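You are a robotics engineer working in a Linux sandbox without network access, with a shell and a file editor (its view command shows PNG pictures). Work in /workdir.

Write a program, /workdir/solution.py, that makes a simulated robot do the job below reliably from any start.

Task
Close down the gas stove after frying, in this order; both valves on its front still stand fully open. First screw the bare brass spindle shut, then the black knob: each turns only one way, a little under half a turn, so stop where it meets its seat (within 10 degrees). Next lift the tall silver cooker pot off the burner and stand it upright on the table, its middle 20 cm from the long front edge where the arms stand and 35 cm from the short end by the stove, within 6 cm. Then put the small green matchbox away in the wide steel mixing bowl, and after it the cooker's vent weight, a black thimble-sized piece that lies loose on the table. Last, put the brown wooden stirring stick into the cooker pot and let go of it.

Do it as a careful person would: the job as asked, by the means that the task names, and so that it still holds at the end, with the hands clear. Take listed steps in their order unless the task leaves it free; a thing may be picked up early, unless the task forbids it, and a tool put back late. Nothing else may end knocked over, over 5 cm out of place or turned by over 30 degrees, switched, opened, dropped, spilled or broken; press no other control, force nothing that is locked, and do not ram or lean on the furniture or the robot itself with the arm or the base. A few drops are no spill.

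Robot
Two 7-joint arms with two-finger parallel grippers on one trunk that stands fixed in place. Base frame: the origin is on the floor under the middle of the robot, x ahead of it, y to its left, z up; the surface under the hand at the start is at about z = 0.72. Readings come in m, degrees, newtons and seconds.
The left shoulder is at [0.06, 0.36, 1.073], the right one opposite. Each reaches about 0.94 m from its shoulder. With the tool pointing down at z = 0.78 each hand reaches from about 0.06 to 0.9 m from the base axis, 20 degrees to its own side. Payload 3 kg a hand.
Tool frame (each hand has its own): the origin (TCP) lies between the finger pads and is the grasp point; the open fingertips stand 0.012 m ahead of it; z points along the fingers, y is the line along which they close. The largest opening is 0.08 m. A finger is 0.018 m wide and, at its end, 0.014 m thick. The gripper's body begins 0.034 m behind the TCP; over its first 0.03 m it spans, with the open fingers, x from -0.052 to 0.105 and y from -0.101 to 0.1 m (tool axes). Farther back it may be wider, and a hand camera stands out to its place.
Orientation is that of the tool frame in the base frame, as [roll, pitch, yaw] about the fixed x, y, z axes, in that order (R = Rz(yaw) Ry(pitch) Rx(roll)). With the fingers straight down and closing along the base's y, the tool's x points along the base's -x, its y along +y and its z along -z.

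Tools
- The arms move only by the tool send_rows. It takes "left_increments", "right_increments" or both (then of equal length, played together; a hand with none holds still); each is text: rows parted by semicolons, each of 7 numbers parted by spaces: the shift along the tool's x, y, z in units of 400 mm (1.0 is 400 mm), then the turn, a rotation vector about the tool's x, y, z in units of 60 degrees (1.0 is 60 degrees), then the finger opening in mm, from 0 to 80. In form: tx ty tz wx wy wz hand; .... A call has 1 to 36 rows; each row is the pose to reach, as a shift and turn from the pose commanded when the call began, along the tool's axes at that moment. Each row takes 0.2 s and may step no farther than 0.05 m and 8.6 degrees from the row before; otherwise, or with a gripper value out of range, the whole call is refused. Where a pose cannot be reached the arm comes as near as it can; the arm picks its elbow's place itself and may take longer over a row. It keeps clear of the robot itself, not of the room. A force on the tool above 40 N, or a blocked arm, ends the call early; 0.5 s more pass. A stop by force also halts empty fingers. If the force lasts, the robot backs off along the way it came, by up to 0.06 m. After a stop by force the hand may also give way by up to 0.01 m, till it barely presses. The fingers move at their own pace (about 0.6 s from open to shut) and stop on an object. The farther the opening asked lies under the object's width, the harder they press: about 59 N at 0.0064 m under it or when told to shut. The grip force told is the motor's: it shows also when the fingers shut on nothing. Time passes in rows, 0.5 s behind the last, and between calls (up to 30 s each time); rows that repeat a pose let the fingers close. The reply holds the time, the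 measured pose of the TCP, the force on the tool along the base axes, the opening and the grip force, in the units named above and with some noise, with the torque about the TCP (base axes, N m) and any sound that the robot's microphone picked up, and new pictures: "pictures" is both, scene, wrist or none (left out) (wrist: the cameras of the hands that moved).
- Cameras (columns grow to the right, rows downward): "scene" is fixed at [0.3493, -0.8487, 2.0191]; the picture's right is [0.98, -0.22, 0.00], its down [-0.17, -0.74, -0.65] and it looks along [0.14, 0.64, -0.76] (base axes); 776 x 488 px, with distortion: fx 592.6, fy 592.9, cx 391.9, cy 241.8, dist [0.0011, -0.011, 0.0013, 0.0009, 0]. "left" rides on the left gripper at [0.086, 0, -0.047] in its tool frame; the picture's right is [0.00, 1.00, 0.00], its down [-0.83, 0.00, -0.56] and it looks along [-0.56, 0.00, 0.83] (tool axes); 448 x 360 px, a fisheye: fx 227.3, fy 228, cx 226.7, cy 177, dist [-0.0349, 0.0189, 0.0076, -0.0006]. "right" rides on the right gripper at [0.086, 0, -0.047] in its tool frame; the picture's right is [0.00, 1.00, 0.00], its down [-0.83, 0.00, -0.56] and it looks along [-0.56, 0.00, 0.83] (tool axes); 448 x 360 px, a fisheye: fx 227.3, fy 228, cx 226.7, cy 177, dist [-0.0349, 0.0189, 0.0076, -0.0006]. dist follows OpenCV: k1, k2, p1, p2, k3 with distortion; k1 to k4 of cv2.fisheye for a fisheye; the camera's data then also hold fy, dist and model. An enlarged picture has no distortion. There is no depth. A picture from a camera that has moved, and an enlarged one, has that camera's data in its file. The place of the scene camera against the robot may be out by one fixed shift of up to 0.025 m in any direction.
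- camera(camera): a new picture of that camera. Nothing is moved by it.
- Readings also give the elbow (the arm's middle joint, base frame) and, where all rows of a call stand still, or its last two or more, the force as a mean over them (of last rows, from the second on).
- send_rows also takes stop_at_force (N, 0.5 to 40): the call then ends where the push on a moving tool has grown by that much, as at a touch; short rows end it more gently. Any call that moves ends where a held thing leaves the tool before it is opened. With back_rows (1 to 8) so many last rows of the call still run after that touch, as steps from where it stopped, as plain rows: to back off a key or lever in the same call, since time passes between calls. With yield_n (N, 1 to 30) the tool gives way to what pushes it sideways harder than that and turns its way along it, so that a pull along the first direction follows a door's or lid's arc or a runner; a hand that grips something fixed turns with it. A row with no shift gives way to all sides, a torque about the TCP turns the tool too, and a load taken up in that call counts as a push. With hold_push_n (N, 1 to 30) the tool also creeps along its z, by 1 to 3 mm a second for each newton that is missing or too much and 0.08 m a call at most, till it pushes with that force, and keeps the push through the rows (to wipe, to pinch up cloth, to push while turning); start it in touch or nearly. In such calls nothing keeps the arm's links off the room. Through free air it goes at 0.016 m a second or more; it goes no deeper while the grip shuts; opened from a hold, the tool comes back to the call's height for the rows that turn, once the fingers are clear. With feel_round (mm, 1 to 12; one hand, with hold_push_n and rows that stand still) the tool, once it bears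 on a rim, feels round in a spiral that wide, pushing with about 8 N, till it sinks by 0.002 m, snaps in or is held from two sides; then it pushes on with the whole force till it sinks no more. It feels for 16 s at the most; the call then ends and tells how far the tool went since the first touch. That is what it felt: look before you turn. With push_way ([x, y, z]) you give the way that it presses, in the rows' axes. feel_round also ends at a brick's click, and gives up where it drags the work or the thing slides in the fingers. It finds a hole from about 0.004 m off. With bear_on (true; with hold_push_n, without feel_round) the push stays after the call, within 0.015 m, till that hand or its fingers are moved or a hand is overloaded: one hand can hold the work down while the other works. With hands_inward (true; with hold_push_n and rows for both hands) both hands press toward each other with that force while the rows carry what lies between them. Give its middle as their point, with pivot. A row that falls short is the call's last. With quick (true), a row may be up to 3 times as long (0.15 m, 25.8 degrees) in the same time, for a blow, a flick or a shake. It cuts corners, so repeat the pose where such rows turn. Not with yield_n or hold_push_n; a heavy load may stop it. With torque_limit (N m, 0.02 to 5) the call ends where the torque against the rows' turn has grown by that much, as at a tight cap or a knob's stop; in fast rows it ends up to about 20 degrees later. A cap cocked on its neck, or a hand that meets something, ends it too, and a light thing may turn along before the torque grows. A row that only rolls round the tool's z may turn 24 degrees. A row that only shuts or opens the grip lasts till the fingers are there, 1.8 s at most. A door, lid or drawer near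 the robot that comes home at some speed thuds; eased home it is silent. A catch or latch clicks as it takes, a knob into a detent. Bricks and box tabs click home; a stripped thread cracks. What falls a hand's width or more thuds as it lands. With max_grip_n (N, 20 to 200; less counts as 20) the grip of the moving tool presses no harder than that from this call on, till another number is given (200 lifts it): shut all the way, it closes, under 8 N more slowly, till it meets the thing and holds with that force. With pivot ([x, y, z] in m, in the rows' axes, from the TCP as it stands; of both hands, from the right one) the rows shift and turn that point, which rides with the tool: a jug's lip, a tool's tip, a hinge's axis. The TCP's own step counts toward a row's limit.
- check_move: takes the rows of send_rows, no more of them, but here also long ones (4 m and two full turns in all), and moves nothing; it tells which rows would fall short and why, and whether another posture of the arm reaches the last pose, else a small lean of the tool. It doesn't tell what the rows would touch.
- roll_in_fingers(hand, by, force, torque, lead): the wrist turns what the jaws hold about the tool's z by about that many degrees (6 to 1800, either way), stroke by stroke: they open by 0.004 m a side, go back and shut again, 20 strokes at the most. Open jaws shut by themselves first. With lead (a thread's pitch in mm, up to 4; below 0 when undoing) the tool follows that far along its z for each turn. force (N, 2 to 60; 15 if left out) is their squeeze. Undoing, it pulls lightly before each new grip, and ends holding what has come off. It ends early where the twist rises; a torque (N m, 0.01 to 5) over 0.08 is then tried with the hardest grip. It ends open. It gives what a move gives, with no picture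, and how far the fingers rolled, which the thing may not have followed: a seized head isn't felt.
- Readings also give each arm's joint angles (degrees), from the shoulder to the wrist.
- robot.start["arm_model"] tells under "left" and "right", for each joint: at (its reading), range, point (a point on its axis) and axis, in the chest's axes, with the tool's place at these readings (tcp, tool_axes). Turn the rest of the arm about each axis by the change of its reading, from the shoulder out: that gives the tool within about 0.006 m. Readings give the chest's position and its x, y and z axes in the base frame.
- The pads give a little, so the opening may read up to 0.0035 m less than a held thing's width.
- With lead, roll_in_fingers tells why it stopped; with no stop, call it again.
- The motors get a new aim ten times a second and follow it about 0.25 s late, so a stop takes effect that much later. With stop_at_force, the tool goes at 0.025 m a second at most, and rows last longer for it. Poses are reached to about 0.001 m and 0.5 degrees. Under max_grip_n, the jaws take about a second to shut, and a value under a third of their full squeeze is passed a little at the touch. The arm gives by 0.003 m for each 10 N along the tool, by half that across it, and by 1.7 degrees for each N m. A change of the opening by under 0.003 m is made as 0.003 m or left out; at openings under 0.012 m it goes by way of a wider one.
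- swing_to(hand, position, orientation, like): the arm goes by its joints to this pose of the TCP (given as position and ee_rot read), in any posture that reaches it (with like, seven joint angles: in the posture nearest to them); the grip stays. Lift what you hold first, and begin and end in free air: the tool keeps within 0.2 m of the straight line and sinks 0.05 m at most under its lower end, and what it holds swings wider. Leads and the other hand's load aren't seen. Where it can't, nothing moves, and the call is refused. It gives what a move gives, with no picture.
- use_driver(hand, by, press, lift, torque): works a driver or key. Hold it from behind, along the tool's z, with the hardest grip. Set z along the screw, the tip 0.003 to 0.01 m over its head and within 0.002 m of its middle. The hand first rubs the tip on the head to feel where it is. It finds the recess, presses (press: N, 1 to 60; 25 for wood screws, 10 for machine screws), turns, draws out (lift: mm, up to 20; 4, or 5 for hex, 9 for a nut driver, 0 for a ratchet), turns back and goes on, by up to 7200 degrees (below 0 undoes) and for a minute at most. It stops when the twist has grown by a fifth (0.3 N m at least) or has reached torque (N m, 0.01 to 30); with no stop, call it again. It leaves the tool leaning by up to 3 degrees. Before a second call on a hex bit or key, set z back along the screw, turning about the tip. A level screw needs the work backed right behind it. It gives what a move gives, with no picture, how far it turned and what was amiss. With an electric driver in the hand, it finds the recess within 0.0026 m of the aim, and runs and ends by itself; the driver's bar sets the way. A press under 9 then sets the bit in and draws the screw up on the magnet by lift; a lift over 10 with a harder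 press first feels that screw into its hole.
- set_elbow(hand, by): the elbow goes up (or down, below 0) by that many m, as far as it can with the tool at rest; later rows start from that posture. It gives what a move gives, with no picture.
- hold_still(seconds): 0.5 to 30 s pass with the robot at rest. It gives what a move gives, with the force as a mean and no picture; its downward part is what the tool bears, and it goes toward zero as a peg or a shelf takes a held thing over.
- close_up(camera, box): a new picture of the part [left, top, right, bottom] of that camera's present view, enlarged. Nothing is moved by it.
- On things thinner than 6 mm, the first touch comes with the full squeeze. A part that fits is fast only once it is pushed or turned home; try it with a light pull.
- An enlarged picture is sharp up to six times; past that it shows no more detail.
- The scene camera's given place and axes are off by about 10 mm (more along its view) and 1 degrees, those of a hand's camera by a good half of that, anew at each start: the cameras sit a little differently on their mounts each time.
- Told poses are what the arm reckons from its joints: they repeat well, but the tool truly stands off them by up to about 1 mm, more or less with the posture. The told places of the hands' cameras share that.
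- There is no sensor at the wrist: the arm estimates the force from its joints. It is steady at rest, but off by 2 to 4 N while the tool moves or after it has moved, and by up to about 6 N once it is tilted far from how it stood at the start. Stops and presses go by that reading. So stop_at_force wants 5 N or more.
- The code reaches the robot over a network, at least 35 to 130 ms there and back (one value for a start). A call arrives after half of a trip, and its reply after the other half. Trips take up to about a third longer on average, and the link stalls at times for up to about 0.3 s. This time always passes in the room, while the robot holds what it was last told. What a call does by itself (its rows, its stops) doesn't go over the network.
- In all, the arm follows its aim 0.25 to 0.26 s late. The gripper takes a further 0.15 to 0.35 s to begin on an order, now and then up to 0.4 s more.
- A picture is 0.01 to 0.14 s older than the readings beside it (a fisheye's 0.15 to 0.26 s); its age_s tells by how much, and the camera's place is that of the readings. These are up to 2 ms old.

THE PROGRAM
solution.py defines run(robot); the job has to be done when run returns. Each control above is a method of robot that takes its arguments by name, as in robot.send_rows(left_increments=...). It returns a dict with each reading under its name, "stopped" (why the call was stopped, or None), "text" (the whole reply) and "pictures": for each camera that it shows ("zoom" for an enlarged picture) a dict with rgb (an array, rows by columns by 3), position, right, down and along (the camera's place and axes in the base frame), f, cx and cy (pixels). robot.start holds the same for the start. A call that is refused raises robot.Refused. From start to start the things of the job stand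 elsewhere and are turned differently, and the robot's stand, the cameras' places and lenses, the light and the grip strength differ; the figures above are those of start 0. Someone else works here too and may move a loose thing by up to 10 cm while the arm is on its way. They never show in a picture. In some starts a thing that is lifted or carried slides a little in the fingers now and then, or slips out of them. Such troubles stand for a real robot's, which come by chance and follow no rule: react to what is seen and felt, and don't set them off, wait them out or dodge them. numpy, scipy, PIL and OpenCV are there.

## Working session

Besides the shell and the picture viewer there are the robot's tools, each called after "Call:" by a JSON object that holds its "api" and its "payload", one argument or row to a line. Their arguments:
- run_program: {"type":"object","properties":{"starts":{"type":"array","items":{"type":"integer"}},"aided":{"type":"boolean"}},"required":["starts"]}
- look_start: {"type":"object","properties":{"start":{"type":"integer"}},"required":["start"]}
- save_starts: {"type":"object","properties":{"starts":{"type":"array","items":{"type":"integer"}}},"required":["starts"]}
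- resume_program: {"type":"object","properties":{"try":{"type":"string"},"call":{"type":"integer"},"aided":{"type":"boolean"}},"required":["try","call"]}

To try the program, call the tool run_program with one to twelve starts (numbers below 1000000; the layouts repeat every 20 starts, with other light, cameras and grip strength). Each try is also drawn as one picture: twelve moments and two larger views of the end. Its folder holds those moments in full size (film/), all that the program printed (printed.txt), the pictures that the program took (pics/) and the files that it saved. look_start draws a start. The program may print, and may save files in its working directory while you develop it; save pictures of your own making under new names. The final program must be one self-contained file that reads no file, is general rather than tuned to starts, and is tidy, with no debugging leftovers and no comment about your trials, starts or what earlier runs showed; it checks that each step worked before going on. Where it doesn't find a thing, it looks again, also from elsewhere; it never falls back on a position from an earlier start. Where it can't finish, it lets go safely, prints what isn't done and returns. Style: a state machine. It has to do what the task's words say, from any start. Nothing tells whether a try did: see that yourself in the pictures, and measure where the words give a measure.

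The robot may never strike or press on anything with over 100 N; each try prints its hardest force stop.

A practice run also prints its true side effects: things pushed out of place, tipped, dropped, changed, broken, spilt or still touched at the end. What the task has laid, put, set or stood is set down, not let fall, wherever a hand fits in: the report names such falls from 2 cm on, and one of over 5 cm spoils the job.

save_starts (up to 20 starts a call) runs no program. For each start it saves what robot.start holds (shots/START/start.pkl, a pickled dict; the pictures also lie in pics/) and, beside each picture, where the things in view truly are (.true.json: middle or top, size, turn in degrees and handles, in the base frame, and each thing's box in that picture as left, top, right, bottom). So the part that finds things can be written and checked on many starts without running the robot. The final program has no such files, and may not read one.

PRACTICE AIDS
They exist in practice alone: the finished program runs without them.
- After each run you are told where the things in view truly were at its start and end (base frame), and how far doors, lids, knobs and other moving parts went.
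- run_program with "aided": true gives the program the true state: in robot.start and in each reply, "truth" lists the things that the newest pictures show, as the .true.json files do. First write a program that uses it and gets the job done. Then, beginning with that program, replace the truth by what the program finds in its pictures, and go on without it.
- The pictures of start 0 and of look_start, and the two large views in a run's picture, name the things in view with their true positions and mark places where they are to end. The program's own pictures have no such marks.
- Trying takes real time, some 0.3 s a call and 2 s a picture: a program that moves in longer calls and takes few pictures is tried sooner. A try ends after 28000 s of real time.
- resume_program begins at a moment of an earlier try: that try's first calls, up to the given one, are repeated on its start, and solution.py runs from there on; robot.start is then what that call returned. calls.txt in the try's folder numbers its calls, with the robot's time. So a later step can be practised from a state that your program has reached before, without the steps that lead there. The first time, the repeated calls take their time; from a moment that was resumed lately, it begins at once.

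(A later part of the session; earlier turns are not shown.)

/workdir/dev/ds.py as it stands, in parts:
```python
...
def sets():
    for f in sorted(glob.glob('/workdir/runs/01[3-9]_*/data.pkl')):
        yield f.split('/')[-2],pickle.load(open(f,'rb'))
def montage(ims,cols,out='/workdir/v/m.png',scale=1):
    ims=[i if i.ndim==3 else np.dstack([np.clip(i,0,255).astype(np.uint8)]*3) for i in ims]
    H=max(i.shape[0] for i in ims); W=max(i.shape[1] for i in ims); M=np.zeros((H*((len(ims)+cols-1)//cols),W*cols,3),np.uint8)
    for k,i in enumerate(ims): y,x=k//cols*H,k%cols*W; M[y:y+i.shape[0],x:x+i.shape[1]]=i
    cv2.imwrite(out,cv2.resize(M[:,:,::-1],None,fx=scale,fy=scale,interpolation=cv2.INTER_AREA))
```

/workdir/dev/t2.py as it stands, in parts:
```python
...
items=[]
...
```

```bash
cd /workdir; ls; ls src dev; cat src/a_geometry.py src/b1_calib.py
```

```text
dev
mont.py
pics
runs
shots
solution.py
src
start0
summ.py
v
dev:
base.py
cal.py
clr.py
clr2.py
clr3.py
ds.py
e1.py
e10.py
e2.py
e3.py
e4.py
e5.py
e6.py
e7.py
e8.py
e9.py
fing.py
geo.py
geo2.py
geo3.py
kin.py
kin2.py
lay.py
push.py
push2.py
push3.py
t1.py
t2.py
t3.py
t4.py

src:
a_geometry.py
b1_calib.py
b2_valves.py
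c_arm.py
"""Close down a gas stove: shut both valves, take the pot off and tidy up.

Everything is found in the pictures of the two hand cameras. The job runs as a
state machine (see Job), and each state checks its result before it hands on.
Lengths are in metres and angles in degrees, in the robot's base frame.
"""
import math
from collections import Counter, namedtuple

import cv2
import numpy as np
from scipy.ndimage import gaussian_filter1d, map_coordinates, maximum_filter
from scipy.optimize import least_squares
from scipy.spatial.transform import Rotation

X, Y, Z = np.eye(3)
DOWN = np.diag([-1.0, 1.0, -1.0])       # fingers down, camera on the robot's side
CAMERA_AT = np.array([0.086, 0.0, -0.047])
CAMERA_AXES = np.array([[0.0, -0.8264, -0.5631], [1.0, 0.0, 0.0], [0.0, -0.5631, 0.8264]])
TIP_AHEAD, PALM_BEHIND = 0.012, 0.034

TABLE_Z = 0.72


# ---------------------------------------------------------------- geometry

def unit(vector):
    return np.asarray(vector, float) / np.linalg.norm(vector)


def turn(axis, degrees):
    return Rotation.from_rotvec(unit(axis) * math.radians(degrees)).as_matrix()


def wrap(degrees, period=360.0):
    return (degrees + period / 2) % period - period / 2


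def heading(vector):
    return math.degrees(math.atan2(vector[1], vector[0]))


def level(degrees):
    """The horizontal unit vector with this heading."""
    return turn(Z, degrees) @ X


def at_height(point, z):
    return np.array([point[0], point[1], z])


def apart(first, second):
    """Distance seen from above."""
    return math.hypot(first[0] - second[0], first[1] - second[1])


def downward(yaw, pitch=0.0):
    """A tool that points down; a positive pitch raises its camera side."""
    return turn(Z, yaw) @ turn(Y, pitch) @ DOWN


def angle_between(first, second):
    return math.degrees(Rotation.from_matrix(first.T @ second).magnitude())


class View:
    """A picture with its camera model, corrected by the mount's error."""

    def __init__(self, picture, mount=np.zeros(6)):
        self.rgb = np.asarray(picture["rgb"])
        self.gray = cv2.cvtColor(self.rgb, cv2.COLOR_RGB2GRAY).astype(np.float32)
        self.focal = np.array([picture["f"], picture.get("fy", picture["f"])], float)
        self.centre = np.array([picture["cx"], picture["cy"]], float)
        self.lens = np.array(picture["dist"]) if picture.get("model") == "fisheye" else None
        axes = np.stack([picture["right"], picture["down"], picture["along"]], 1)
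        self.place(np.array(picture["position"], float), axes, mount)

    def place(self, position, axes, mount):
        axes = Rotation.from_matrix(axes).as_matrix()
        self.position = position + axes @ mount[:3]
        self.axes = axes @ Rotation.from_rotvec(mount[3:]).as_matrix()

    def _lens_gain(self, angle):
        return np.polyval([*self.lens[::-1], 1.0], angle * angle)

    def project(self, points):
        local = (np.asarray(points) - self.position) @ self.axes
        across, depth = local[..., :2], local[..., 2]
        if self.lens is None:
            gain = 1.0 / np.maximum(depth, 1e-6)
        else:
            radius = np.maximum(np.linalg.norm(across, axis=-1), 1e-9)
            angle = np.arctan2(radius, depth)
            gain = angle * self._lens_gain(angle) / radius
        return across * gain[..., None] * self.focal + self.centre

    def ray(self, pixel):
        across = (np.asarray(pixel, float) - self.centre) / self.focal
        if self.lens is None:
            return self.axes @ unit([*across, 1.0])
        bent = angle = max(np.linalg.norm(across), 1e-9)
        for _ in range(8):
            angle = bent / self._lens_gain(angle)
        return self.axes @ np.array([*(across * math.sin(angle) / bent), math.cos(angle)])

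    def shows(self, points):
        """Which points lie inside the picture, and off the gripper's body."""
        pixels = self.project(points)
        local = (np.asarray(points) - self.position) @ self.axes
        size = np.array(self.gray.shape[::-1])
        inside = np.all((pixels > 1) & (pixels < size - 2), axis=-1)
        ahead = local[..., 2] > 0.5 * np.linalg.norm(local, axis=-1)
        return inside & ahead & (local[..., 1] < 0.7 * local[..., 2])

    def sample(self, points):
        """The colours at a grid of points."""
        pixels = np.clip(self.project(points), -1e4, 1e4).astype(np.float32)
        return cv2.remap(self.rgb, pixels[..., 0], pixels[..., 1], cv2.INTER_LINEAR)

    def brightness(self, pixels):
        return map_coordinates(self.gray, [pixels[..., 1], pixels[..., 0]], order=1, mode="nearest")


def triangulate(origins, directions):
    """The point nearest to several rays, and by how much the worst ray misses it."""
    across = [np.eye(3) - np.outer(way, way) for way in map(unit, directions)]
    point = np.linalg.solve(sum(across), sum(m @ o for m, o in zip(across, origins)))
    return point, max(np.linalg.norm(m @ (point - o)) for m, o in zip(across, origins))


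# ---------------------------------------------------------------- edges

def edge_pixels(view, points, aside, reach, signed=True):
    """Where the picture has its strongest edge near each point of a model.

    The search runs up to reach pixels along the way from points to aside; a
    signed search wants it to get brighter that way. Returns the pixels, the
    ways searched and the strengths.
    """
    pixels = view.project(points)
    ways = view.project(aside) - pixels
    along = np.gradient(pixels, axis=0)
    along /= np.linalg.norm(along, axis=1, keepdims=True)
    ways -= along * np.sum(ways * along, axis=1, keepdims=True)
    ways /= np.linalg.norm(ways, axis=1, keepdims=True)
    steps = np.arange(-reach, reach + 0.1, 0.25)
    lines = pixels[:, None] + ways[:, None] * steps[:, None]
    profile = sum(view.brightness(lines + along[:, None] * shift) for shift in (-1.5, 0, 1.5)) / 3
    slope = gaussian_filter1d(profile, 4.0, axis=1, order=1, mode="nearest") * 4
    slope = slope if signed else np.abs(slope)
    return pixels + ways * steps[slope.argmax(axis=1), None], ways, slope.max(axis=1)


# The two borders between a finger's black pad and its white shank, in the tool
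# frame, with y counted from the pad's face.
PAD_BORDERS = np.array([[[0.0081, 0.0097, -0.0030], [0.0070, 0.0104, 0.0100]],
                        [[0.0070, 0.0083, -0.0043], [-0.0070, 0.0081, -0.0049]]])
TOWARD_WHITE = np.array([[0.0, 0.0015, 0.0], [0.0, 0.0012, -0.0010]])
MOUNT_SPREAD = np.array([0.005] * 3 + [0.008] * 3)


def pad_borders(opening, finger):
    """Points along the borders of one finger, and beside each the step onto the white."""
    for (start, end), step in zip(PAD_BORDERS, TOWARD_WHITE):
        mirror = np.array([1, finger, 1])
        yield (np.linspace(start, end, 16) + Y * opening / 2) * mirror, step * mirror


def fit_mount(shots):
    """How a hand camera really sits, from enlarged pictures of its own fingers.

    shots holds (view, opening, fingers). Returns the correction, or None.
    """
    borders = [(view, points, step) for view, opening, fingers in shots for finger in fingers
               for points, step in pad_borders(opening, finger)]

    def mounted(mount):
        for view, _, _ in shots:
            view.place(CAMERA_AT, CAMERA_AXES, mount)

    def misses(mount, found):
        mounted(mount)
        return np.concatenate([np.sum((view.project(points) - pixels) * ways, axis=1)
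                               for (view, points, _), (pixels, ways, _) in zip(borders, found)])

    mounted(np.zeros(6))
    span = np.arange(-0.015, 0.0151, 0.001)
    shifts = np.stack(np.meshgrid(span, span, span), -1).reshape(-1, 3)
    contrast = np.zeros(len(shifts))
    for view, points, step in borders:
        seen = points[::5] - shifts[:, None] @ CAMERA_AXES.T
        white, black = (view.brightness(view.project(seen + side * step)) + 10 for side in (1, -1))
        contrast += np.clip(np.log(white / black), -0.5, 0.8).mean(axis=1)
    near = cv2.blur(contrast.reshape((len(span),) * 3), (3, 3)).ravel()
    mount = np.concatenate([shifts[(contrast + near).argmax()], np.zeros(3)])
    for reach in (24, 8, 4):
        mounted(mount)
        found = [edge_pixels(view, points, points + step, reach) for view, points, step in borders]
        mount = least_squares(lambda m: np.concatenate([misses(m, found), 0.5 * m / MOUNT_SPREAD]),
                              mount, loss="soft_l1", f_scale=0.5, x_scale=0.001).x
    fit_mount.found = found, borders, misses(mount, found)
    return mount if np.mean(np.abs(misses(mount, found)) < 1.5) > 0.8 else None
```

```bash
cd /workdir; cat src/b2_valves.py src/c_arm.py; cat dev/ds.py dev/e9.py
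```

```text
# ---------------------------------------------------------------- the valves

PANEL_OUT = turn(Y, 32) @ -X             # the stove's front leans back; the valves stand square to it
PANEL_UP = np.cross(Y, PANEL_OUT)
VALVE_HEIGHT = 0.068                     # of their feet over the table
SPINDLE_LENGTH, SPINDLE_RADIUS, SLOT_WIDTH = 0.024, 0.0035, 0.0018
FIN_TOP, FIN_REACH, FIN_HALF_WIDTH = 0.028, 0.018, 0.005
POINTER_RADIUS, POINTER_LENGTH, POINTER_WIDTH = 0.0105, 0.011, 0.0023

Mark = namedtuple("Mark", "point angle")


def dial(angle):
    """A direction on the panel: 0 is up, and a valve shuts toward smaller angles."""
    return turn(PANEL_OUT, angle) @ PANEL_UP


def facing_panel(side, up, roll):
    """A tool that points at the panel, camera below, leaning aside and up and rolled."""
    across = turn(PANEL_OUT, roll) @ Y
    lean = Rotation.from_rotvec(side * PANEL_UP + up * Y, degrees=True).as_matrix()
    return lean @ np.stack([np.cross(across, -PANEL_OUT), across, -PANEL_OUT], 1)


def find_mark(view, near, reach, tint, inside, size):
    """The place and the angle (to a half turn) of a pattern that lies parallel to the panel.

    tint maps colours to what stands out in the pattern; inside(along, across)
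    gives the depth of a point in the pattern, and size is half its extent.
    """
    grain = 0.00015
    span, own = (np.arange(-round(half / grain), round(half / grain) + 1) * grain for half in (reach + size, size))
    patch = tint(view.sample(near + span[:, None, None] * PANEL_UP + span[:, None] * Y).astype(np.float32))
    up, aside = np.meshgrid(own, own, indexing="ij")

    def match(angle):
        cos, sin = math.cos(math.radians(angle)), math.sin(math.radians(angle))
        depth = inside(up * cos + aside * sin, aside * cos - up * sin)
        pattern = np.clip(depth / (2 * grain) + 0.5, 0, 1).astype(np.float32)
        scores = cv2.matchTemplate(patch, pattern, cv2.TM_CCOEFF_NORMED, mask=(depth > -0.002).astype(np.uint8))
        scores = np.where(np.abs(scores) <= 1, scores, 0)
        return scores.max(), angle, np.unravel_index(scores.argmax(), scores.shape)

    _, angle, _ = max(match(angle) for angle in range(0, 180, 10))
    score, angle, (row, column) = max(match(angle + change) for change in range(-6, 7))
    find_mark.score = score
    if score < 0.7:
        return None
    return Mark(near + (span[row] + own[-1]) * PANEL_UP + (span[column] + own[-1]) * Y, angle)


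def find_slot(view, near, reach):
    """The slotted end of the brass spindle."""
    return find_mark(view, near, reach, lambda rgb: rgb[..., 1] - rgb[..., 2],
                     lambda along, across: np.minimum(SPINDLE_RADIUS - np.hypot(along, across),
                                                      np.abs(across) - SLOT_WIDTH / 2), 0.0056)


def find_pointer(view, near, reach):
    """The white line on the knob's fin."""
    return find_mark(view, near, reach, lambda rgb: rgb.mean(axis=-1),
                     lambda along, across: np.minimum(POINTER_LENGTH / 2 - np.abs(along),
                                                      POINTER_WIDTH / 2 - np.abs(across)), 0.008)


# ---------------------------------------------------------------- the arms

class Setback(Exception):
    """A step did not work out; the state machine tries it afresh."""


class Arm:
    """One arm with its gripper and its camera."""

    def __init__(self, robot, side):
        self.robot, self.side = robot, side
        self.sign = 1 if side == "left" else -1
        self.shoulder = np.array([0.06, 0.36 * self.sign, 1.073])
        self.readings = {}
        self.take(robot.start)
        self.aim = self.pose
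        self.jaws = min(80.0, self.opening * 1000)
        self.mount = np.zeros(6)

    def take(self, reply):
        prefix = self.side + "_"
        self.readings.update({key[len(prefix):]: value for key, value in reply.items() if key.startswith(prefix)})

    @property
    def pose(self):
        axes = Rotation.from_euler("xyz", self.readings["ee_rot"], degrees=True).as_matrix()
        return np.array(self.readings["position"], float), axes

    @property
    def opening(self):
        return self.readings["opening"]

    @property
    def force(self):
        return np.array(self.readings["force"], float)

    def easy_yaw(self, position):
        """The yaw that leaves the last joint in the middle of its range."""
        return heading(position - self.shoulder) - 45 * self.sign

    def _yaw_and_lean(self, position, axes):
        way = np.cross(-Z, axes[:, 2])
        size = np.linalg.norm(way)
        lean = way * math.atan2(size, -axes[2, 2]) / max(size, 1e-9)
        upright = Rotation.from_rotvec(-lean).as_matrix() @ axes
        easy = self.easy_yaw(position)
        return easy + wrap(heading(-upright[:, 0]) - easy), lean

    def _line(self, start, end, step):
        """Poses from start to end, turning the way that the wrist allows."""
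        (yaw0, lean0), (yaw1, lean1) = self._yaw_and_lean(*start), self._yaw_and_lean(*end)
        if abs(wrap(yaw1 - yaw0)) < 20:
            yaw1 = yaw0 + wrap(yaw1 - yaw0)
        swing = math.hypot(yaw1 - yaw0, math.degrees(np.linalg.norm(lean1 - lean0)))
        count = max(1, math.ceil(np.linalg.norm(end[0] - start[0]) / step), math.ceil(swing / 5.5))
        return [(start[0] + (end[0] - start[0]) * t,
                 Rotation.from_rotvec(lean0 + (lean1 - lean0) * t).as_matrix() @ downward(yaw0 + (yaw1 - yaw0) * t))
                for t in np.linspace(0, 1, count + 1)[1:]]

    def _rows(self, poses):
        origin, frame = self.aim
        rows = [[*(frame.T @ (position - origin) / 0.4),
                 *(Rotation.from_matrix(frame.T @ axes).as_rotvec(degrees=True) / 60), self.jaws]
                for position, axes in poses]
        return {self.side + "_increments": ";".join(" ".join(f"{value:.6f}" for value in row) for row in rows)}

    def reaches(self, way):
        """Whether the arm could go through these poses from where it is."""
        poses = []
        for start, end in zip([self.aim, *way], way):
            poses += self._line(start, end, 1.0)[::-8][::-1]
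        try:
            return "fall short" not in self.robot.check_move(**self._rows(poses))["text"]
        except self.robot.Refused:
            return False

    def follow(self, way, step=0.035, jaws=None, rest=0, **options):
        """Go through the poses of way; returns why the arm was stopped, or None."""
        if jaws is not None:
            self.jaws = float(np.clip(jaws, 0, 80))
        poses, last = [], self.aim
        for pose in way:
            poses += self._line(last, pose, step)
            last = pose
        poses += [last] * rest
        for first in range(0, len(poses), 36):
            part = poses[first:first + 36]
            reply = self.robot.send_rows(**self._rows(part), **options)
            self.take(reply)
            self.reply = reply
            self.aim = self.pose if reply["stopped"] else part[-1]
            if reply["stopped"]:
                return reply["stopped"]
        return None

    def is_at(self, position, axes, within):
        here, frame = self.pose
        return np.linalg.norm(here - position) < within and angle_between(frame, axes) < within * 600

    def move(self, position, axes=None, within=0.003, **options):
        """Go straight to a pose through free air, and make sure that the tool is there."""
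        goal = (np.array(position, float), self.aim[1] if axes is None else axes)
        for _ in range(3):
            stopped = self.follow([goal], **options)
            if stopped:
                raise Setback(f"the {self.side} arm was stopped ({stopped})")
            if self.is_at(*goal, within):
                return
            print('short',np.round((self.pose[0]-goal[0])*1000,1),round(angle_between(self.pose[1],goal[1]),1),{k:v for k,v in self.reply.items() if not k.startswith(('left_','right_','text','chest','pictures','time_s','stopped','truth'))},self.readings['joint angles'])
            self.aim = self.pose
        raise Setback(f"the {self.side} arm does not reach {np.round(goal[0], 2)}")

    def grip(self, jaws, **options):
        return self.follow([self.aim], jaws=jaws, rest=5, **options)

    def look(self):
        return View(self.robot.camera(camera=self.side)["pictures"][self.side], self.mount)

    def enlarge(self, view, points, least=75):
        """An enlarged picture of the part of view that holds these points."""
        pixels = view.project(np.reshape(points, (-1, 3)))
        size = np.array(view.gray.shape[::-1])
        side = int(np.clip(np.ptp(pixels, axis=0).max(), least, size.min()))
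        corner = np.clip((pixels.min(0) + pixels.max(0) - side) / 2, 0, size - side).astype(int)
        box = [int(value) for value in (*corner, *(corner + side))]
        return View(self.robot.close_up(camera=self.side, box=box)["pictures"]["zoom"], self.mount)


import glob,pickle,sys,os
exec(''.join(open(f).read() for f in sorted(glob.glob('/workdir/src/[ab]*.py'))))
np.set_printoptions(precision=4, suppress=True, linewidth=170)
def mk(d,mount=np.zeros(6)):
    v=View.__new__(View); v.__dict__.update(d); v.gray=cv2.cvtColor(v.rgb,cv2.COLOR_RGB2GRAY).astype(np.float32); v.told=(d['position'],d['axes']); v.place(*v.told,mount); return v
def sets():
    for f in sorted(glob.glob('/workdir/runs/01[3-9]_*/data.pkl')):
        yield f.split('/')[-2],pickle.load(open(f,'rb'))
def montage(ims,cols,out='/workdir/v/m.png',scale=1):
    ims=[i if i.ndim==3 else np.dstack([np.clip(i,0,255).astype(np.uint8)]*3) for i in ims]
    H=max(i.shape[0] for i in ims); W=max(i.shape[1] for i in ims); M=np.zeros((H*((len(ims)+cols-1)//cols),W*cols,3),np.uint8)
    for k,i in enumerate(ims): y,x=k//cols*H,k%cols*W; M[y:y+i.shape[0],x:x+i.shape[1]]=i
    cv2.imwrite(out,cv2.resize(M[:,:,::-1],None,fx=scale,fy=scale,interpolation=cv2.INTER_AREA))
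import pickle
OUT=unit([-0.848,0,0.530]); UP=np.cross(Y,OUT)
def facing(side,up,roll):
    y=turn(OUT,roll)@Y
    return Rotation.from_rotvec(side*UP+up*Y,degrees=True).as_matrix()@np.stack([np.cross(y,-OUT),y,-OUT],1)
def cube(p,r): return p+r*np.array([[i,j,k] for i in(-1,1) for j in(-1,1) for k in(-1,1)])
def run(robot):
    T=robot.start['truth']; T=T['things'] if isinstance(T,dict) and 'things' in T else T; T={t['name']:t for t in T}
    off=np.array(T['pressure cooker pot']['centre'])-[0.833,0.253,0.913]
    L,R=Arm(robot,'left'),Arm(robot,'right'); out={'off':off,'truth':T}
    def keep(n,A,v):
        d=dict(v.__dict__); d.pop('gray'); d['pose']=A.pose; d['opening']=A.opening; out[n]=d; return v
    def cam(A,p,Rm,**k): A.move(np.array(p)-Rm@CAMERA_AT,Rm,**k)
    def shot(A,n,p=None,r=0,least=75):
        v=keep(n,A,A.look())
        if p is not None: keep(n+'z',A,A.enlarge(v,cube(p,r),least))
        return v
    park=lambda A:A.move([0.33,0.52*A.sign,1.18],DOWN)
    park(R); park(L)
    for A in (L,R):
        for op in (20,80):
            A.grip(op); v=A.look(); p,F=A.pose
            for s in ((0,) if op==20 else (-1,1)):
                keep(f'{A.side}_f{op}_{s}',A,A.enlarge(v,p+F@[0.003,s*0.05,0],least=130 if s==0 else 110))
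        cam(A,[0.36,0.22*A.sign,1.22],downward(0,20)); shot(A,A.side+'_s0')
        cam(A,[0.42,0.14*A.sign if A is L else -0.1,1.12],downward(0,-5)); shot(A,A.side+'_s1')
        piv=np.array([0.671,0.272 if A is L else -0.092,0.788])+off
        for k,s in enumerate((-1,1)):
            cam(A,piv+0.21*turn(Y,8)@OUT+Y*0.06*s,facing(0,38,0)); shot(A,f'{A.side}_v{k}',piv+OUT*0.02,0.02)
        if A is L:
            c=np.array([0.833,0.253,0.98])+off
            cam(A,c+[-0.26,0,0.2],downward(0,-12)); shot(A,'pot',c,0.08)
        for n in (('matchbox','wooden stirring stick') if A is L else ('steel mixing bowl','cooker vent weight')):
            if n not in T: print('no',n); continue
            p=np.array(T[n]['centre']); yaw=A.easy_yaw(p)+wrap(T[n]['yaw']-A.easy_yaw(p),180)
            az=heading(p-A.shoulder)
            try:
                for F in (downward(yaw),downward(az,15),downward(az,30),downward(az-60*A.sign,0),downward(az,40)):
                    way=[(p-F[:,2]*0.3,F),(p-F[:,2]*0.16,F)]
                    if A.reaches(way): break
                else: print('unreachable',n); continue
                A.move(*way[0]); A.move(*way[1]); shot(A,n.split()[-1],p,T[n]['size'][0]*0.4+0.02); A.move(*way[0])
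            except Setback as e: print(n,e)
        park(A)
    pickle.dump(out,open('data.pkl','wb'))
```

```bash
cd /workdir; cat dev/e6.py dev/e7.py dev/e8.py; cat dev/t4.py dev/t1.py
```

```text
def run(robot):
    D=Dev(robot); h='left'
    piv=np.array([0.671,0.272,0.788])+offset(robot)
    def pr(n,r):
        p,R=D.pose(h); q=p-D.cmd[h][0]
        print(n,np.round(np.array([q@a,q[1],q@u])*1000,1),'F',np.round(r[h+'_force'],1),r[h+'_gripper_force'],np.round(r[h+'_joint angles']))
    D.move('right',[0.3,-0.4,1.15],DOWN)
    R=ori([0,40,0]); P=piv+a*0.019
    D.move(h,P+a*0.15+[0,0,0.05],R)
    def look(n):
        c=project(D.pic(h,n),piv+a*0.02)[0]; D.zoom(h,[c[0]-35,c[1]-35,c[0]+35,c[1]+35],n+'z')
    for k in range(3):
        pr('back',D.move(h,P+a*0.03,rot(a,10)@R,grip=24,ang=4))
        look(f'b{k}')
        pr('in  ',D.move(h,P,rot(a,10)@R,step=0.02))
        pr('shut',D.move(h,P,rot(a,10)@R,grip=0,hold=4,sync=False))
        pr('turn',D.move(h,P,rot(a,-30)@R,ang=5,sync=False))
        pr('open',D.move(h,*D.cmd[h],grip=24,hold=4))
    pr('back',D.move(h,P+a*0.03,rot(a,10)@R,grip=24)); look('b3')
def fin(th): return rot(a,th)@u
TIP=np.stack(np.meshgrid(np.linspace(-.008,.008,17),np.linspace(-.014,.014,29),np.linspace(-.006,.012,10)),-1).reshape(-1,3)
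KEYS=np.array([[80,-23,11,38],[120,-27,17,39],[150,-29,17,41]],float)
V2=np.array([-.008,-.014,.012]); V3=np.array([.008,-.014,.012])
def push_pose(piv,k,th,lead=0.0,r=0.013,depth=0.021):
    R=ori([np.interp(th,KEYS[:,0],KEYS[:,i]) for i in (1,2,3)] if k==0 else [-16,1,44]); V=(V2,V3)[k]
    f=fin(th); b=np.cross(a,f); W=(TIP-V)@R.T
    m=(W@a+depth<0.027)&(W@f+r<0.017)
    return piv+a*depth+f*r+b*(0.005-(W[m]@b).min()-lead)-R@V,R
def now(rep,name='black gas knob'):
    T=rep['truth']; T=T['things'] if isinstance(T,dict) and 'things' in T else T
    return [t['now'] for t in T if t['name']==name]
def run(robot):
    D=Dev(robot); h='right'
    piv=np.array([0.671,-0.092,0.788])+offset(robot)
    def pr(n,r):
        p,R=D.pose(h); q=p-D.cmd[h][0]; F=np.array(r[h+'_force'])
        print(n,np.round(np.array([q@a,q[1],q@u])*1000,1),'F',np.round([F@a,F[1],F@u],1),now(robot.camera(camera='scene')))
    P,R=push_pose(piv,0,160,lead=-0.005)
    D.move(h,P-R[:,2]*0.10+[0,0,0.12],R,grip=0)
    D.move(h,P-R[:,2]*0.06,R)
    th=160
    for k,end in ((0,55),(1,-10)):
        P,R=push_pose(piv,k,th,lead=-0.005)
        D.move(h,P-R[:,2]*0.025,R)
        pr('in',D.move(h,P,R,step=0.01))
        give=0.005; est=th
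        for i in range(14):
            to=max(est-15,end-2,0); 
            if k==1 and est<10: to=0; give=min(give+0.002,0.012)
            way=[push_pose(piv,k,t,lead=give) for t in np.linspace(min(est,th),to,4)[1:]]; th=to
            r=D.path(h,way,step=0.004,sync=False,hold=0); p,_=D.pose(h)
            ts=np.arange(to+45,to-20,-1.0); e=[(p-push_pose(piv,k,t)[0])@np.cross(a,fin(t)) for t in ts]
            est=ts[np.argmin(np.abs(e))]; b=np.cross(a,fin(est)); g=(p-D.cmd[h][0])@b
            pr(f'{to} lead {give*1000:.1f} est {est} rad {(p-push_pose(piv,k,est)[0])@fin(est)*1000:.1f}',r); D.pic(h,f'k{k}_{i}')
            if (k==0 and est<end+3) or (k==1 and g>0.0105): break
            give=float(np.clip(g,0.003,0.012))
        P,R=push_pose(piv,k,est,lead=-0.005); D.move(h,P,R); pr('out',D.move(h,P-R[:,2]*0.03,R)); D.pic(h,f'out{k}'); th=est+5
def thing(rep,name):
    T=rep['truth']; T=T['things'] if isinstance(T,dict) and 'things' in T else T
    return [{k:t[k] for k in ('centre','yaw','tilt') if k in t} for t in T if t['name']==name]
def run(robot):
    D=Dev(robot); h='left'; off=offset(robot); c=np.array([0.833,0.253,0.98])+off
    def pr(n,r):
        p,R=D.pose(h); q=p-D.cmd[h][0]
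        print(n,np.round(q*1000,1),np.round(r[h+'_ee_rot'],1),'F',np.round(r[h+'_force'],1),np.round(r[h+'_torque'],2),r[h+'_opening'],np.round(r[h+'_joint angles']),thing(D.r.camera(camera='scene'),'pressure cooker pot'))
    D.move('right',[0.3,-0.45,1.15],DOWN)
    R=rot([0,0,1],-90)@DOWN; P=c+[-0.098,0,-0.024]
    pr('above',D.move(h,P+[0,0,0.1],R,grip=50)); D.pic(h,'above')
    pr('down',D.move(h,P,R,step=0.02)); D.pic(h,'down')
    pr('shut',D.move(h,P,R,grip=0,hold=5,sync=False)); D.pic(h,'shut')
    for dz in (0.01,0.03,0.06):
        pr(f'up{dz}',D.move(h,P+[0,0,dz],R,step=0.005,sync=False))
    D.pic(h,'up'); D.zoom('scene',[380,60,580,260],'ups')
    G=np.array([0.383,0.073,0.855])+off+[-0.098,0,-0.024]
    pr('over',D.move(h,[G[0],G[1],P[2]+0.06],R,step=0.02,sync=False)); D.pic('scene','over')
    pr('low',D.move(h,G+[0,0,0.04],R,step=0.015,sync=False))
    for dz in (0.03,0.02,0.01,0.005,0,-0.003):
        pr(f'set{dz}',D.move(h,G+[0,0,dz],R,step=0.003,sync=False))
    pr('open',D.move(h,*D.cmd[h],grip=50,hold=5))
    pr('away',D.move(h,G+[0,0,0.15],R))
exec(open('/workdir/dev/t1.py').read().split("if __name__")[0])
PAD_BORDERS=np.array([[[0.00744, 0.00974, -0.005], [0.00716, 0.00987, 0.008]], [[0.007, 0.00821, -0.00672], [-0.007, 0.00821, -0.00675]]])
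out=[]
for n,d in sets():
    for h,fn,y,L in(('left',find_slot,0.272,0.024),('right',find_pointer,-0.092,0.028)):
        sh=[(v,0.08,f) for v,o,f in shots(d,h)[1:]]; m=fit_mount(sh); f,b,r=fit_mount.found
        piv=np.array([0.671,y,0.788])+d['off'].round(2); t=time.time()
        vs=[mk(d[f'{h}_v{k}z'],m) for k in (0,1)]; ms=[];sc=[]
        for v in vs: ms.append(fn(v,piv+PANEL_OUT*L,0.02)); sc.append(round(float(find_mark.score),2))
        P,e=triangulate([v.position for v in vs],[k.point-v.position for k,v in zip(ms,vs)]); q=P-piv
        print(n,h,(m[:3]*1000).round(1),np.degrees(m[3:]).round(2),np.abs(r).mean().round(2),'|',(np.array([q@PANEL_OUT,q@PANEL_UP,q[1]])*1000).round(1),round(e*1000,2),[k.angle for k in ms],sc,round(time.time()-t,1))
        out.append((n,h,[(v.told,v.axes.T@unit(k.point-v.position)) for v,k in zip(vs,ms)],piv))
pickle.dump(out,open('/workdir/v/marks.pkl','wb'))
exec(open('/workdir/dev/ds.py').read())
import time
def shots(d,h): return [(mk(d[f'{h}_f{op}_{s}']),d[f'{h}_f{op}_{s}']['opening'],(-1,1) if s==0 else (s,)) for op,s in((20,0),(80,-1),(80,1))]
if __name__=='__main__':
  ims=[]
  for n,d in sets():
    for h in('left','right'):
        t=time.time(); sh=shots(d,h); m=fit_mount(sh); f,b,r=fit_mount.found
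        print(n,h,None if m is None else (np.round(m[:3]*1000,1),np.degrees(m[3:]).round(2)),np.abs(r).mean().round(2),[s[1] for s in sh],round(time.time()-t,1))
        if len(ims)<12:
          for v,_,_ in sh:
            im=v.rgb.copy()
            for (vv,p,_),(px,_,_) in zip(b,f):
                if vv is v:
                    for q in px: cv2.circle(im,tuple(np.round(q).astype(int)),1,(255,0,0),-1)
            ims.append(im)
  montage(ims,6,scale=0.7)
```

```bash
cd /workdir; cat dev/t2.py; python3 - <<'E'
exec(open('/workdir/dev/ds.py').read())
for n,d in sets():
    print(n,d['off'].round(2),[k for k in d if k not in('off','truth')][14:])
n,d=next(sets())
montage([d[k]['rgb'] for k in ('left_s0','right_s0','left_s1','right_s1','pot','left_v0')],2)
for k,t in d['truth'].items(): print(k,{a:b for a,b in t.items() if a not in('name','box')})
E
```

```text
exec(open('/workdir/dev/t1.py').read().split("if __name__")[0])
import itertools
from scipy.sparse import lil_matrix
def feats(v,fish):
    g=v.gray.astype(np.uint8); m=np.full(g.shape,255,np.uint8)
    kp,de=cv2.SIFT_create(contrastThreshold=0.01,enable_precise_upscale=True).detectAndCompute(g,m)
    if de is None: return None
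    L=np.array([v.axes.T@v.ray(k.pt) for k in kp]); ok=(L[:,1]/L[:,2]<0.2)&(L[:,2]>0.6)
    de=np.sqrt(de/de.sum(1,keepdims=True)).astype(np.float32)
    return L[ok],de[ok],(np.array([k.size for k in kp])/v.focal[0])[ok]
def matches(d,h):
    ks=[k for k in d if (k.startswith(h) and '_f' not in k) or k.rstrip('z') in (('pot','matchbox','stick') if h=='left' else ('bowl','weight'))]
    vs=[mk(d[k]) for k in ks]; F=[feats(v,v.lens is not None) for v in vs]; out=[]
    for i,j in itertools.combinations(range(len(vs)),2):
        if np.linalg.norm(vs[i].position-vs[j].position)<0.02 or len(F[i][1])<2 or len(F[j][1])<2: continue
        for a,b in cv2.BFMatcher().knnMatch(F[i][1],F[j][1],k=2):
            if a.distance<0.72*b.distance: out.append((i,j,F[i][0][a.queryIdx],F[j][0][a.trainIdx],F[i][2][a.queryIdx]+F[j][2][a.trainIdx]))
    I,J,A,B,W=map(np.array,zip(*out)); P=np.array([v.position for v in vs]); R=np.array([v.axes for v in vs])
    def res(x,sel=slice(None)):
        pos=P+R@x[:3]; Rr=R@Rotation.from_rotvec(x[3:]).as_matrix()
        a=np.einsum('nij,nj->ni',Rr[I[sel]],A[sel]); b=np.einsum('nij,nj->ni',Rr[J[sel]],B[sel]); t=pos[J[sel]]-pos[I[sel]]
        e=np.einsum('ni,ni->n',np.cross(a,b),t)
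        return e/np.sqrt((np.cross(t,a)**2).sum(1)+(np.cross(t,b)**2).sum(1))/(0.0008+0.02*W[sel])
    x=np.zeros(6)
    for sc in (10,3,1): x=least_squares(res,x,loss='cauchy',f_scale=sc,x_scale=0.01).x
    ok=np.abs(res(x))<2.5
    return (lambda x:res(x,ok)),x,ok.sum()
items=[]
for n,d in sets():
    for h in('left','right'):
        sh=[(v,round(o,2),f) for v,o,f in shots(d,h)]; fit_mount(sh); f,b,r=fit_mount.found
        meta=[(o,fi,k) for v,o,fs in sh for fi in fs for k in (0,1)]
        items.append((n,h,sh,[(bb[0],m,ff) for bb,m,ff in zip(b,meta,f)],*matches(d,h)))
def model(p):
    return np.array([[[p[0],p[1],-0.003],[p[2],p[3],0.010]],[[0.007,p[4],p[5]],[-0.007,p[6],p[7]]]])
def edge_res(B,m,it):
    r=[]
    for v,(o,fi,k),(px,ways,_) in it[3]:
        v.place(CAMERA_AT,CAMERA_AXES,m); pts=(np.linspace(*B[k],16)+Y*o/2)*[1,fi,1]
        r.append(np.sum((v.project(pts)-px)*ways,1))
    return np.concatenate(r)
def res(x,ws):
    B=model(x[:8]); r=[]
    for i,it in enumerate(items):
        m=x[8+6*i:14+6*i]; r+=[edge_res(B,m,it)/0.5,m/np.array([.005]*3+[.006]*3),it[4](m)*ws]
    return np.concatenate(r)
x=np.r_[.0081,.0097,.007,.0104,.0083,-.0043,.0081,-.0049,np.concatenate([it[5] for it in items])]
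for ws in (0.001,0.7):
    o=least_squares(res,x,args=(ws,),loss='soft_l1',x_scale=0.001); print(model(o.x[:8]).round(5).tolist())
    f=lambda m:np.r_[m[:3]*1000,np.degrees(m[3:])].round(2)
    for i,it in enumerate(items):
        m=o.x[8+6*i:14+6*i]; print(it[0],it[1],f(m),'sift',it[6],f(it[5]-m),np.abs(edge_res(model(o.x[:8]),m,it)).mean().round(2))
    print('mean',f(o.x[8:].reshape(-1,6).mean(0)))
013_start0 [0. 0. 0.] ['stickz', 'right_f20_0', 'right_f80_-1', 'right_f80_1', 'right_s0', 'right_s1', 'right_v0', 'right_v0z', 'right_v1', 'right_v1z', 'bowl', 'bowlz']
016_start23 [0. 0. 0.] ['stickz', 'right_f20_0', 'right_f80_-1', 'right_f80_1', 'right_s0', 'right_s1', 'right_v0', 'right_v0z', 'right_v1', 'right_v1z', 'bowl', 'bowlz', 'weight', 'weightz']
016_start25 [0.   0.05 0.  ] ['stickz', 'right_f20_0', 'right_f80_-1', 'right_f80_1', 'right_s0', 'right_s1', 'right_v0', 'right_v0z', 'right_v1', 'right_v1z', 'bowl', 'bowlz', 'weight', 'weightz']
016_start26 [0. 0. 0.] ['stickz', 'right_f20_0', 'right_f80_-1', 'right_f80_1', 'right_s0', 'right_s1', 'right_v0', 'right_v0z', 'right_v1', 'right_v1z', 'bowl', 'bowlz', 'weight', 'weightz']
016_start28 [0.1 0.1 0. ] ['stickz', 'right_f20_0', 'right_f80_-1', 'right_f80_1', 'right_s0', 'right_s1', 'right_v0', 'right_v0z', 'right_v1', 'right_v1z', 'bowl', 'bowlz', 'weight', 'weightz']
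016_start31 [0.05 0.   0.  ] ['stickz', 'right_f20_0', 'right_f80_-1', 'right_f80_1', 'right_s0', 'right_s1', 'right_v0', 'right_v0z', 'right_v1', 'right_v1z', 'bowl', 'bowlz', 'weight', 'weightz']
016_start36 [ 0.   -0.05  0.  ] ['stickz', 'right_f20_0', 'right_f80_-1', 'right_f80_1', 'right_s0', 'right_s1', 'right_v0', 'right_v0z', 'right_v1', 'right_v1z', 'bowl', 'bowlz', 'weight', 'weightz']
black gas knob {'centre': [0.661, -0.092, 0.795], 'handles': [[0.657, -0.092, 0.798]], 'moves': 'turns', 'axis': [-0.85, 0.0, 0.53], 'pivot': [0.671, -0.092, 0.788], 'now': 160.0, 'shut_open': [0.0, 160.0]}
pressure cooker pot {'centre': [0.833, 0.253, 0.913], 'size': [0.22, 0.22, 0.135], 'yaw': -90.0, 'tilt': 0, 'foot_top_z': [0.845, 0.98]}
cooking table {'top': [0.535, -0.316, 0.72], 'size': [1.478, 0.704], 'yaw': -90.0}
matchbox {'centre': [0.572, 0.228, 0.727], 'size': [0.05, 0.036, 0.015], 'yaw': -42.0, 'tilt': 0, 'foot_top_z': [0.72, 0.735]}
steel mixing bowl {'centre': [0.272, -0.136, 0.751], 'size': [0.146, 0.146, 0.062], 'yaw': 73.0, 'tilt': 0, 'foot_top_z': [0.72, 0.782]}
cooker vent weight {'centre': [0.279, -0.287, 0.729], 'size': [0.019, 0.019, 0.018], 'yaw': 101.0, 'tilt': 0, 'foot_top_z': [0.72, 0.738]}
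wooden stirring stick {'centre': [0.303, 0.286, 0.724], 'size': [0.2, 0.024, 0.009], 'yaw': 175.0, 'tilt': 0, 'foot_top_z': [0.72, 0.729]}
plus key {'centre': [0.703, -0.107, 0.9], 'handles': [[0.703, -0.107, 0.901]], 'moves': 'slides', 'axis': [0.22, -0.01, -0.98], 'now': -0.0, 'shut_open': [0.0, 0.002]}
power key {'centre': [0.694, -0.147, 0.898], 'handles': [[0.693, -0.147, 0.9]], 'moves': 'slides', 'axis': [0.22, -0.01, -0.98], 'now': -0.0, 'shut_open': [0.0, 0.002]}
minus key {'centre': [0.709, -0.017, 0.9], 'handles': [[0.709, -0.017, 0.901]], 'moves': 'slides', 'axis': [0.22, -0.01, -0.98], 'now': -0.0, 'shut_open': [0.0, 0.002]}
blue jar lid {'centre': [0.598, -0.189, 0.838], 'size': [0.081, 0.081, 0.028], 'yaw': -90.0, 'tilt': 0, 'foot_top_z': [0.824, 0.853]}
egg {'centre': [0.83, -0.048, 0.927], 'size': [0.042, 0.042, 0.056], 'yaw': 22.0, 'tilt': 94, 'foot_top_z': [0.897, 0.956]}
```

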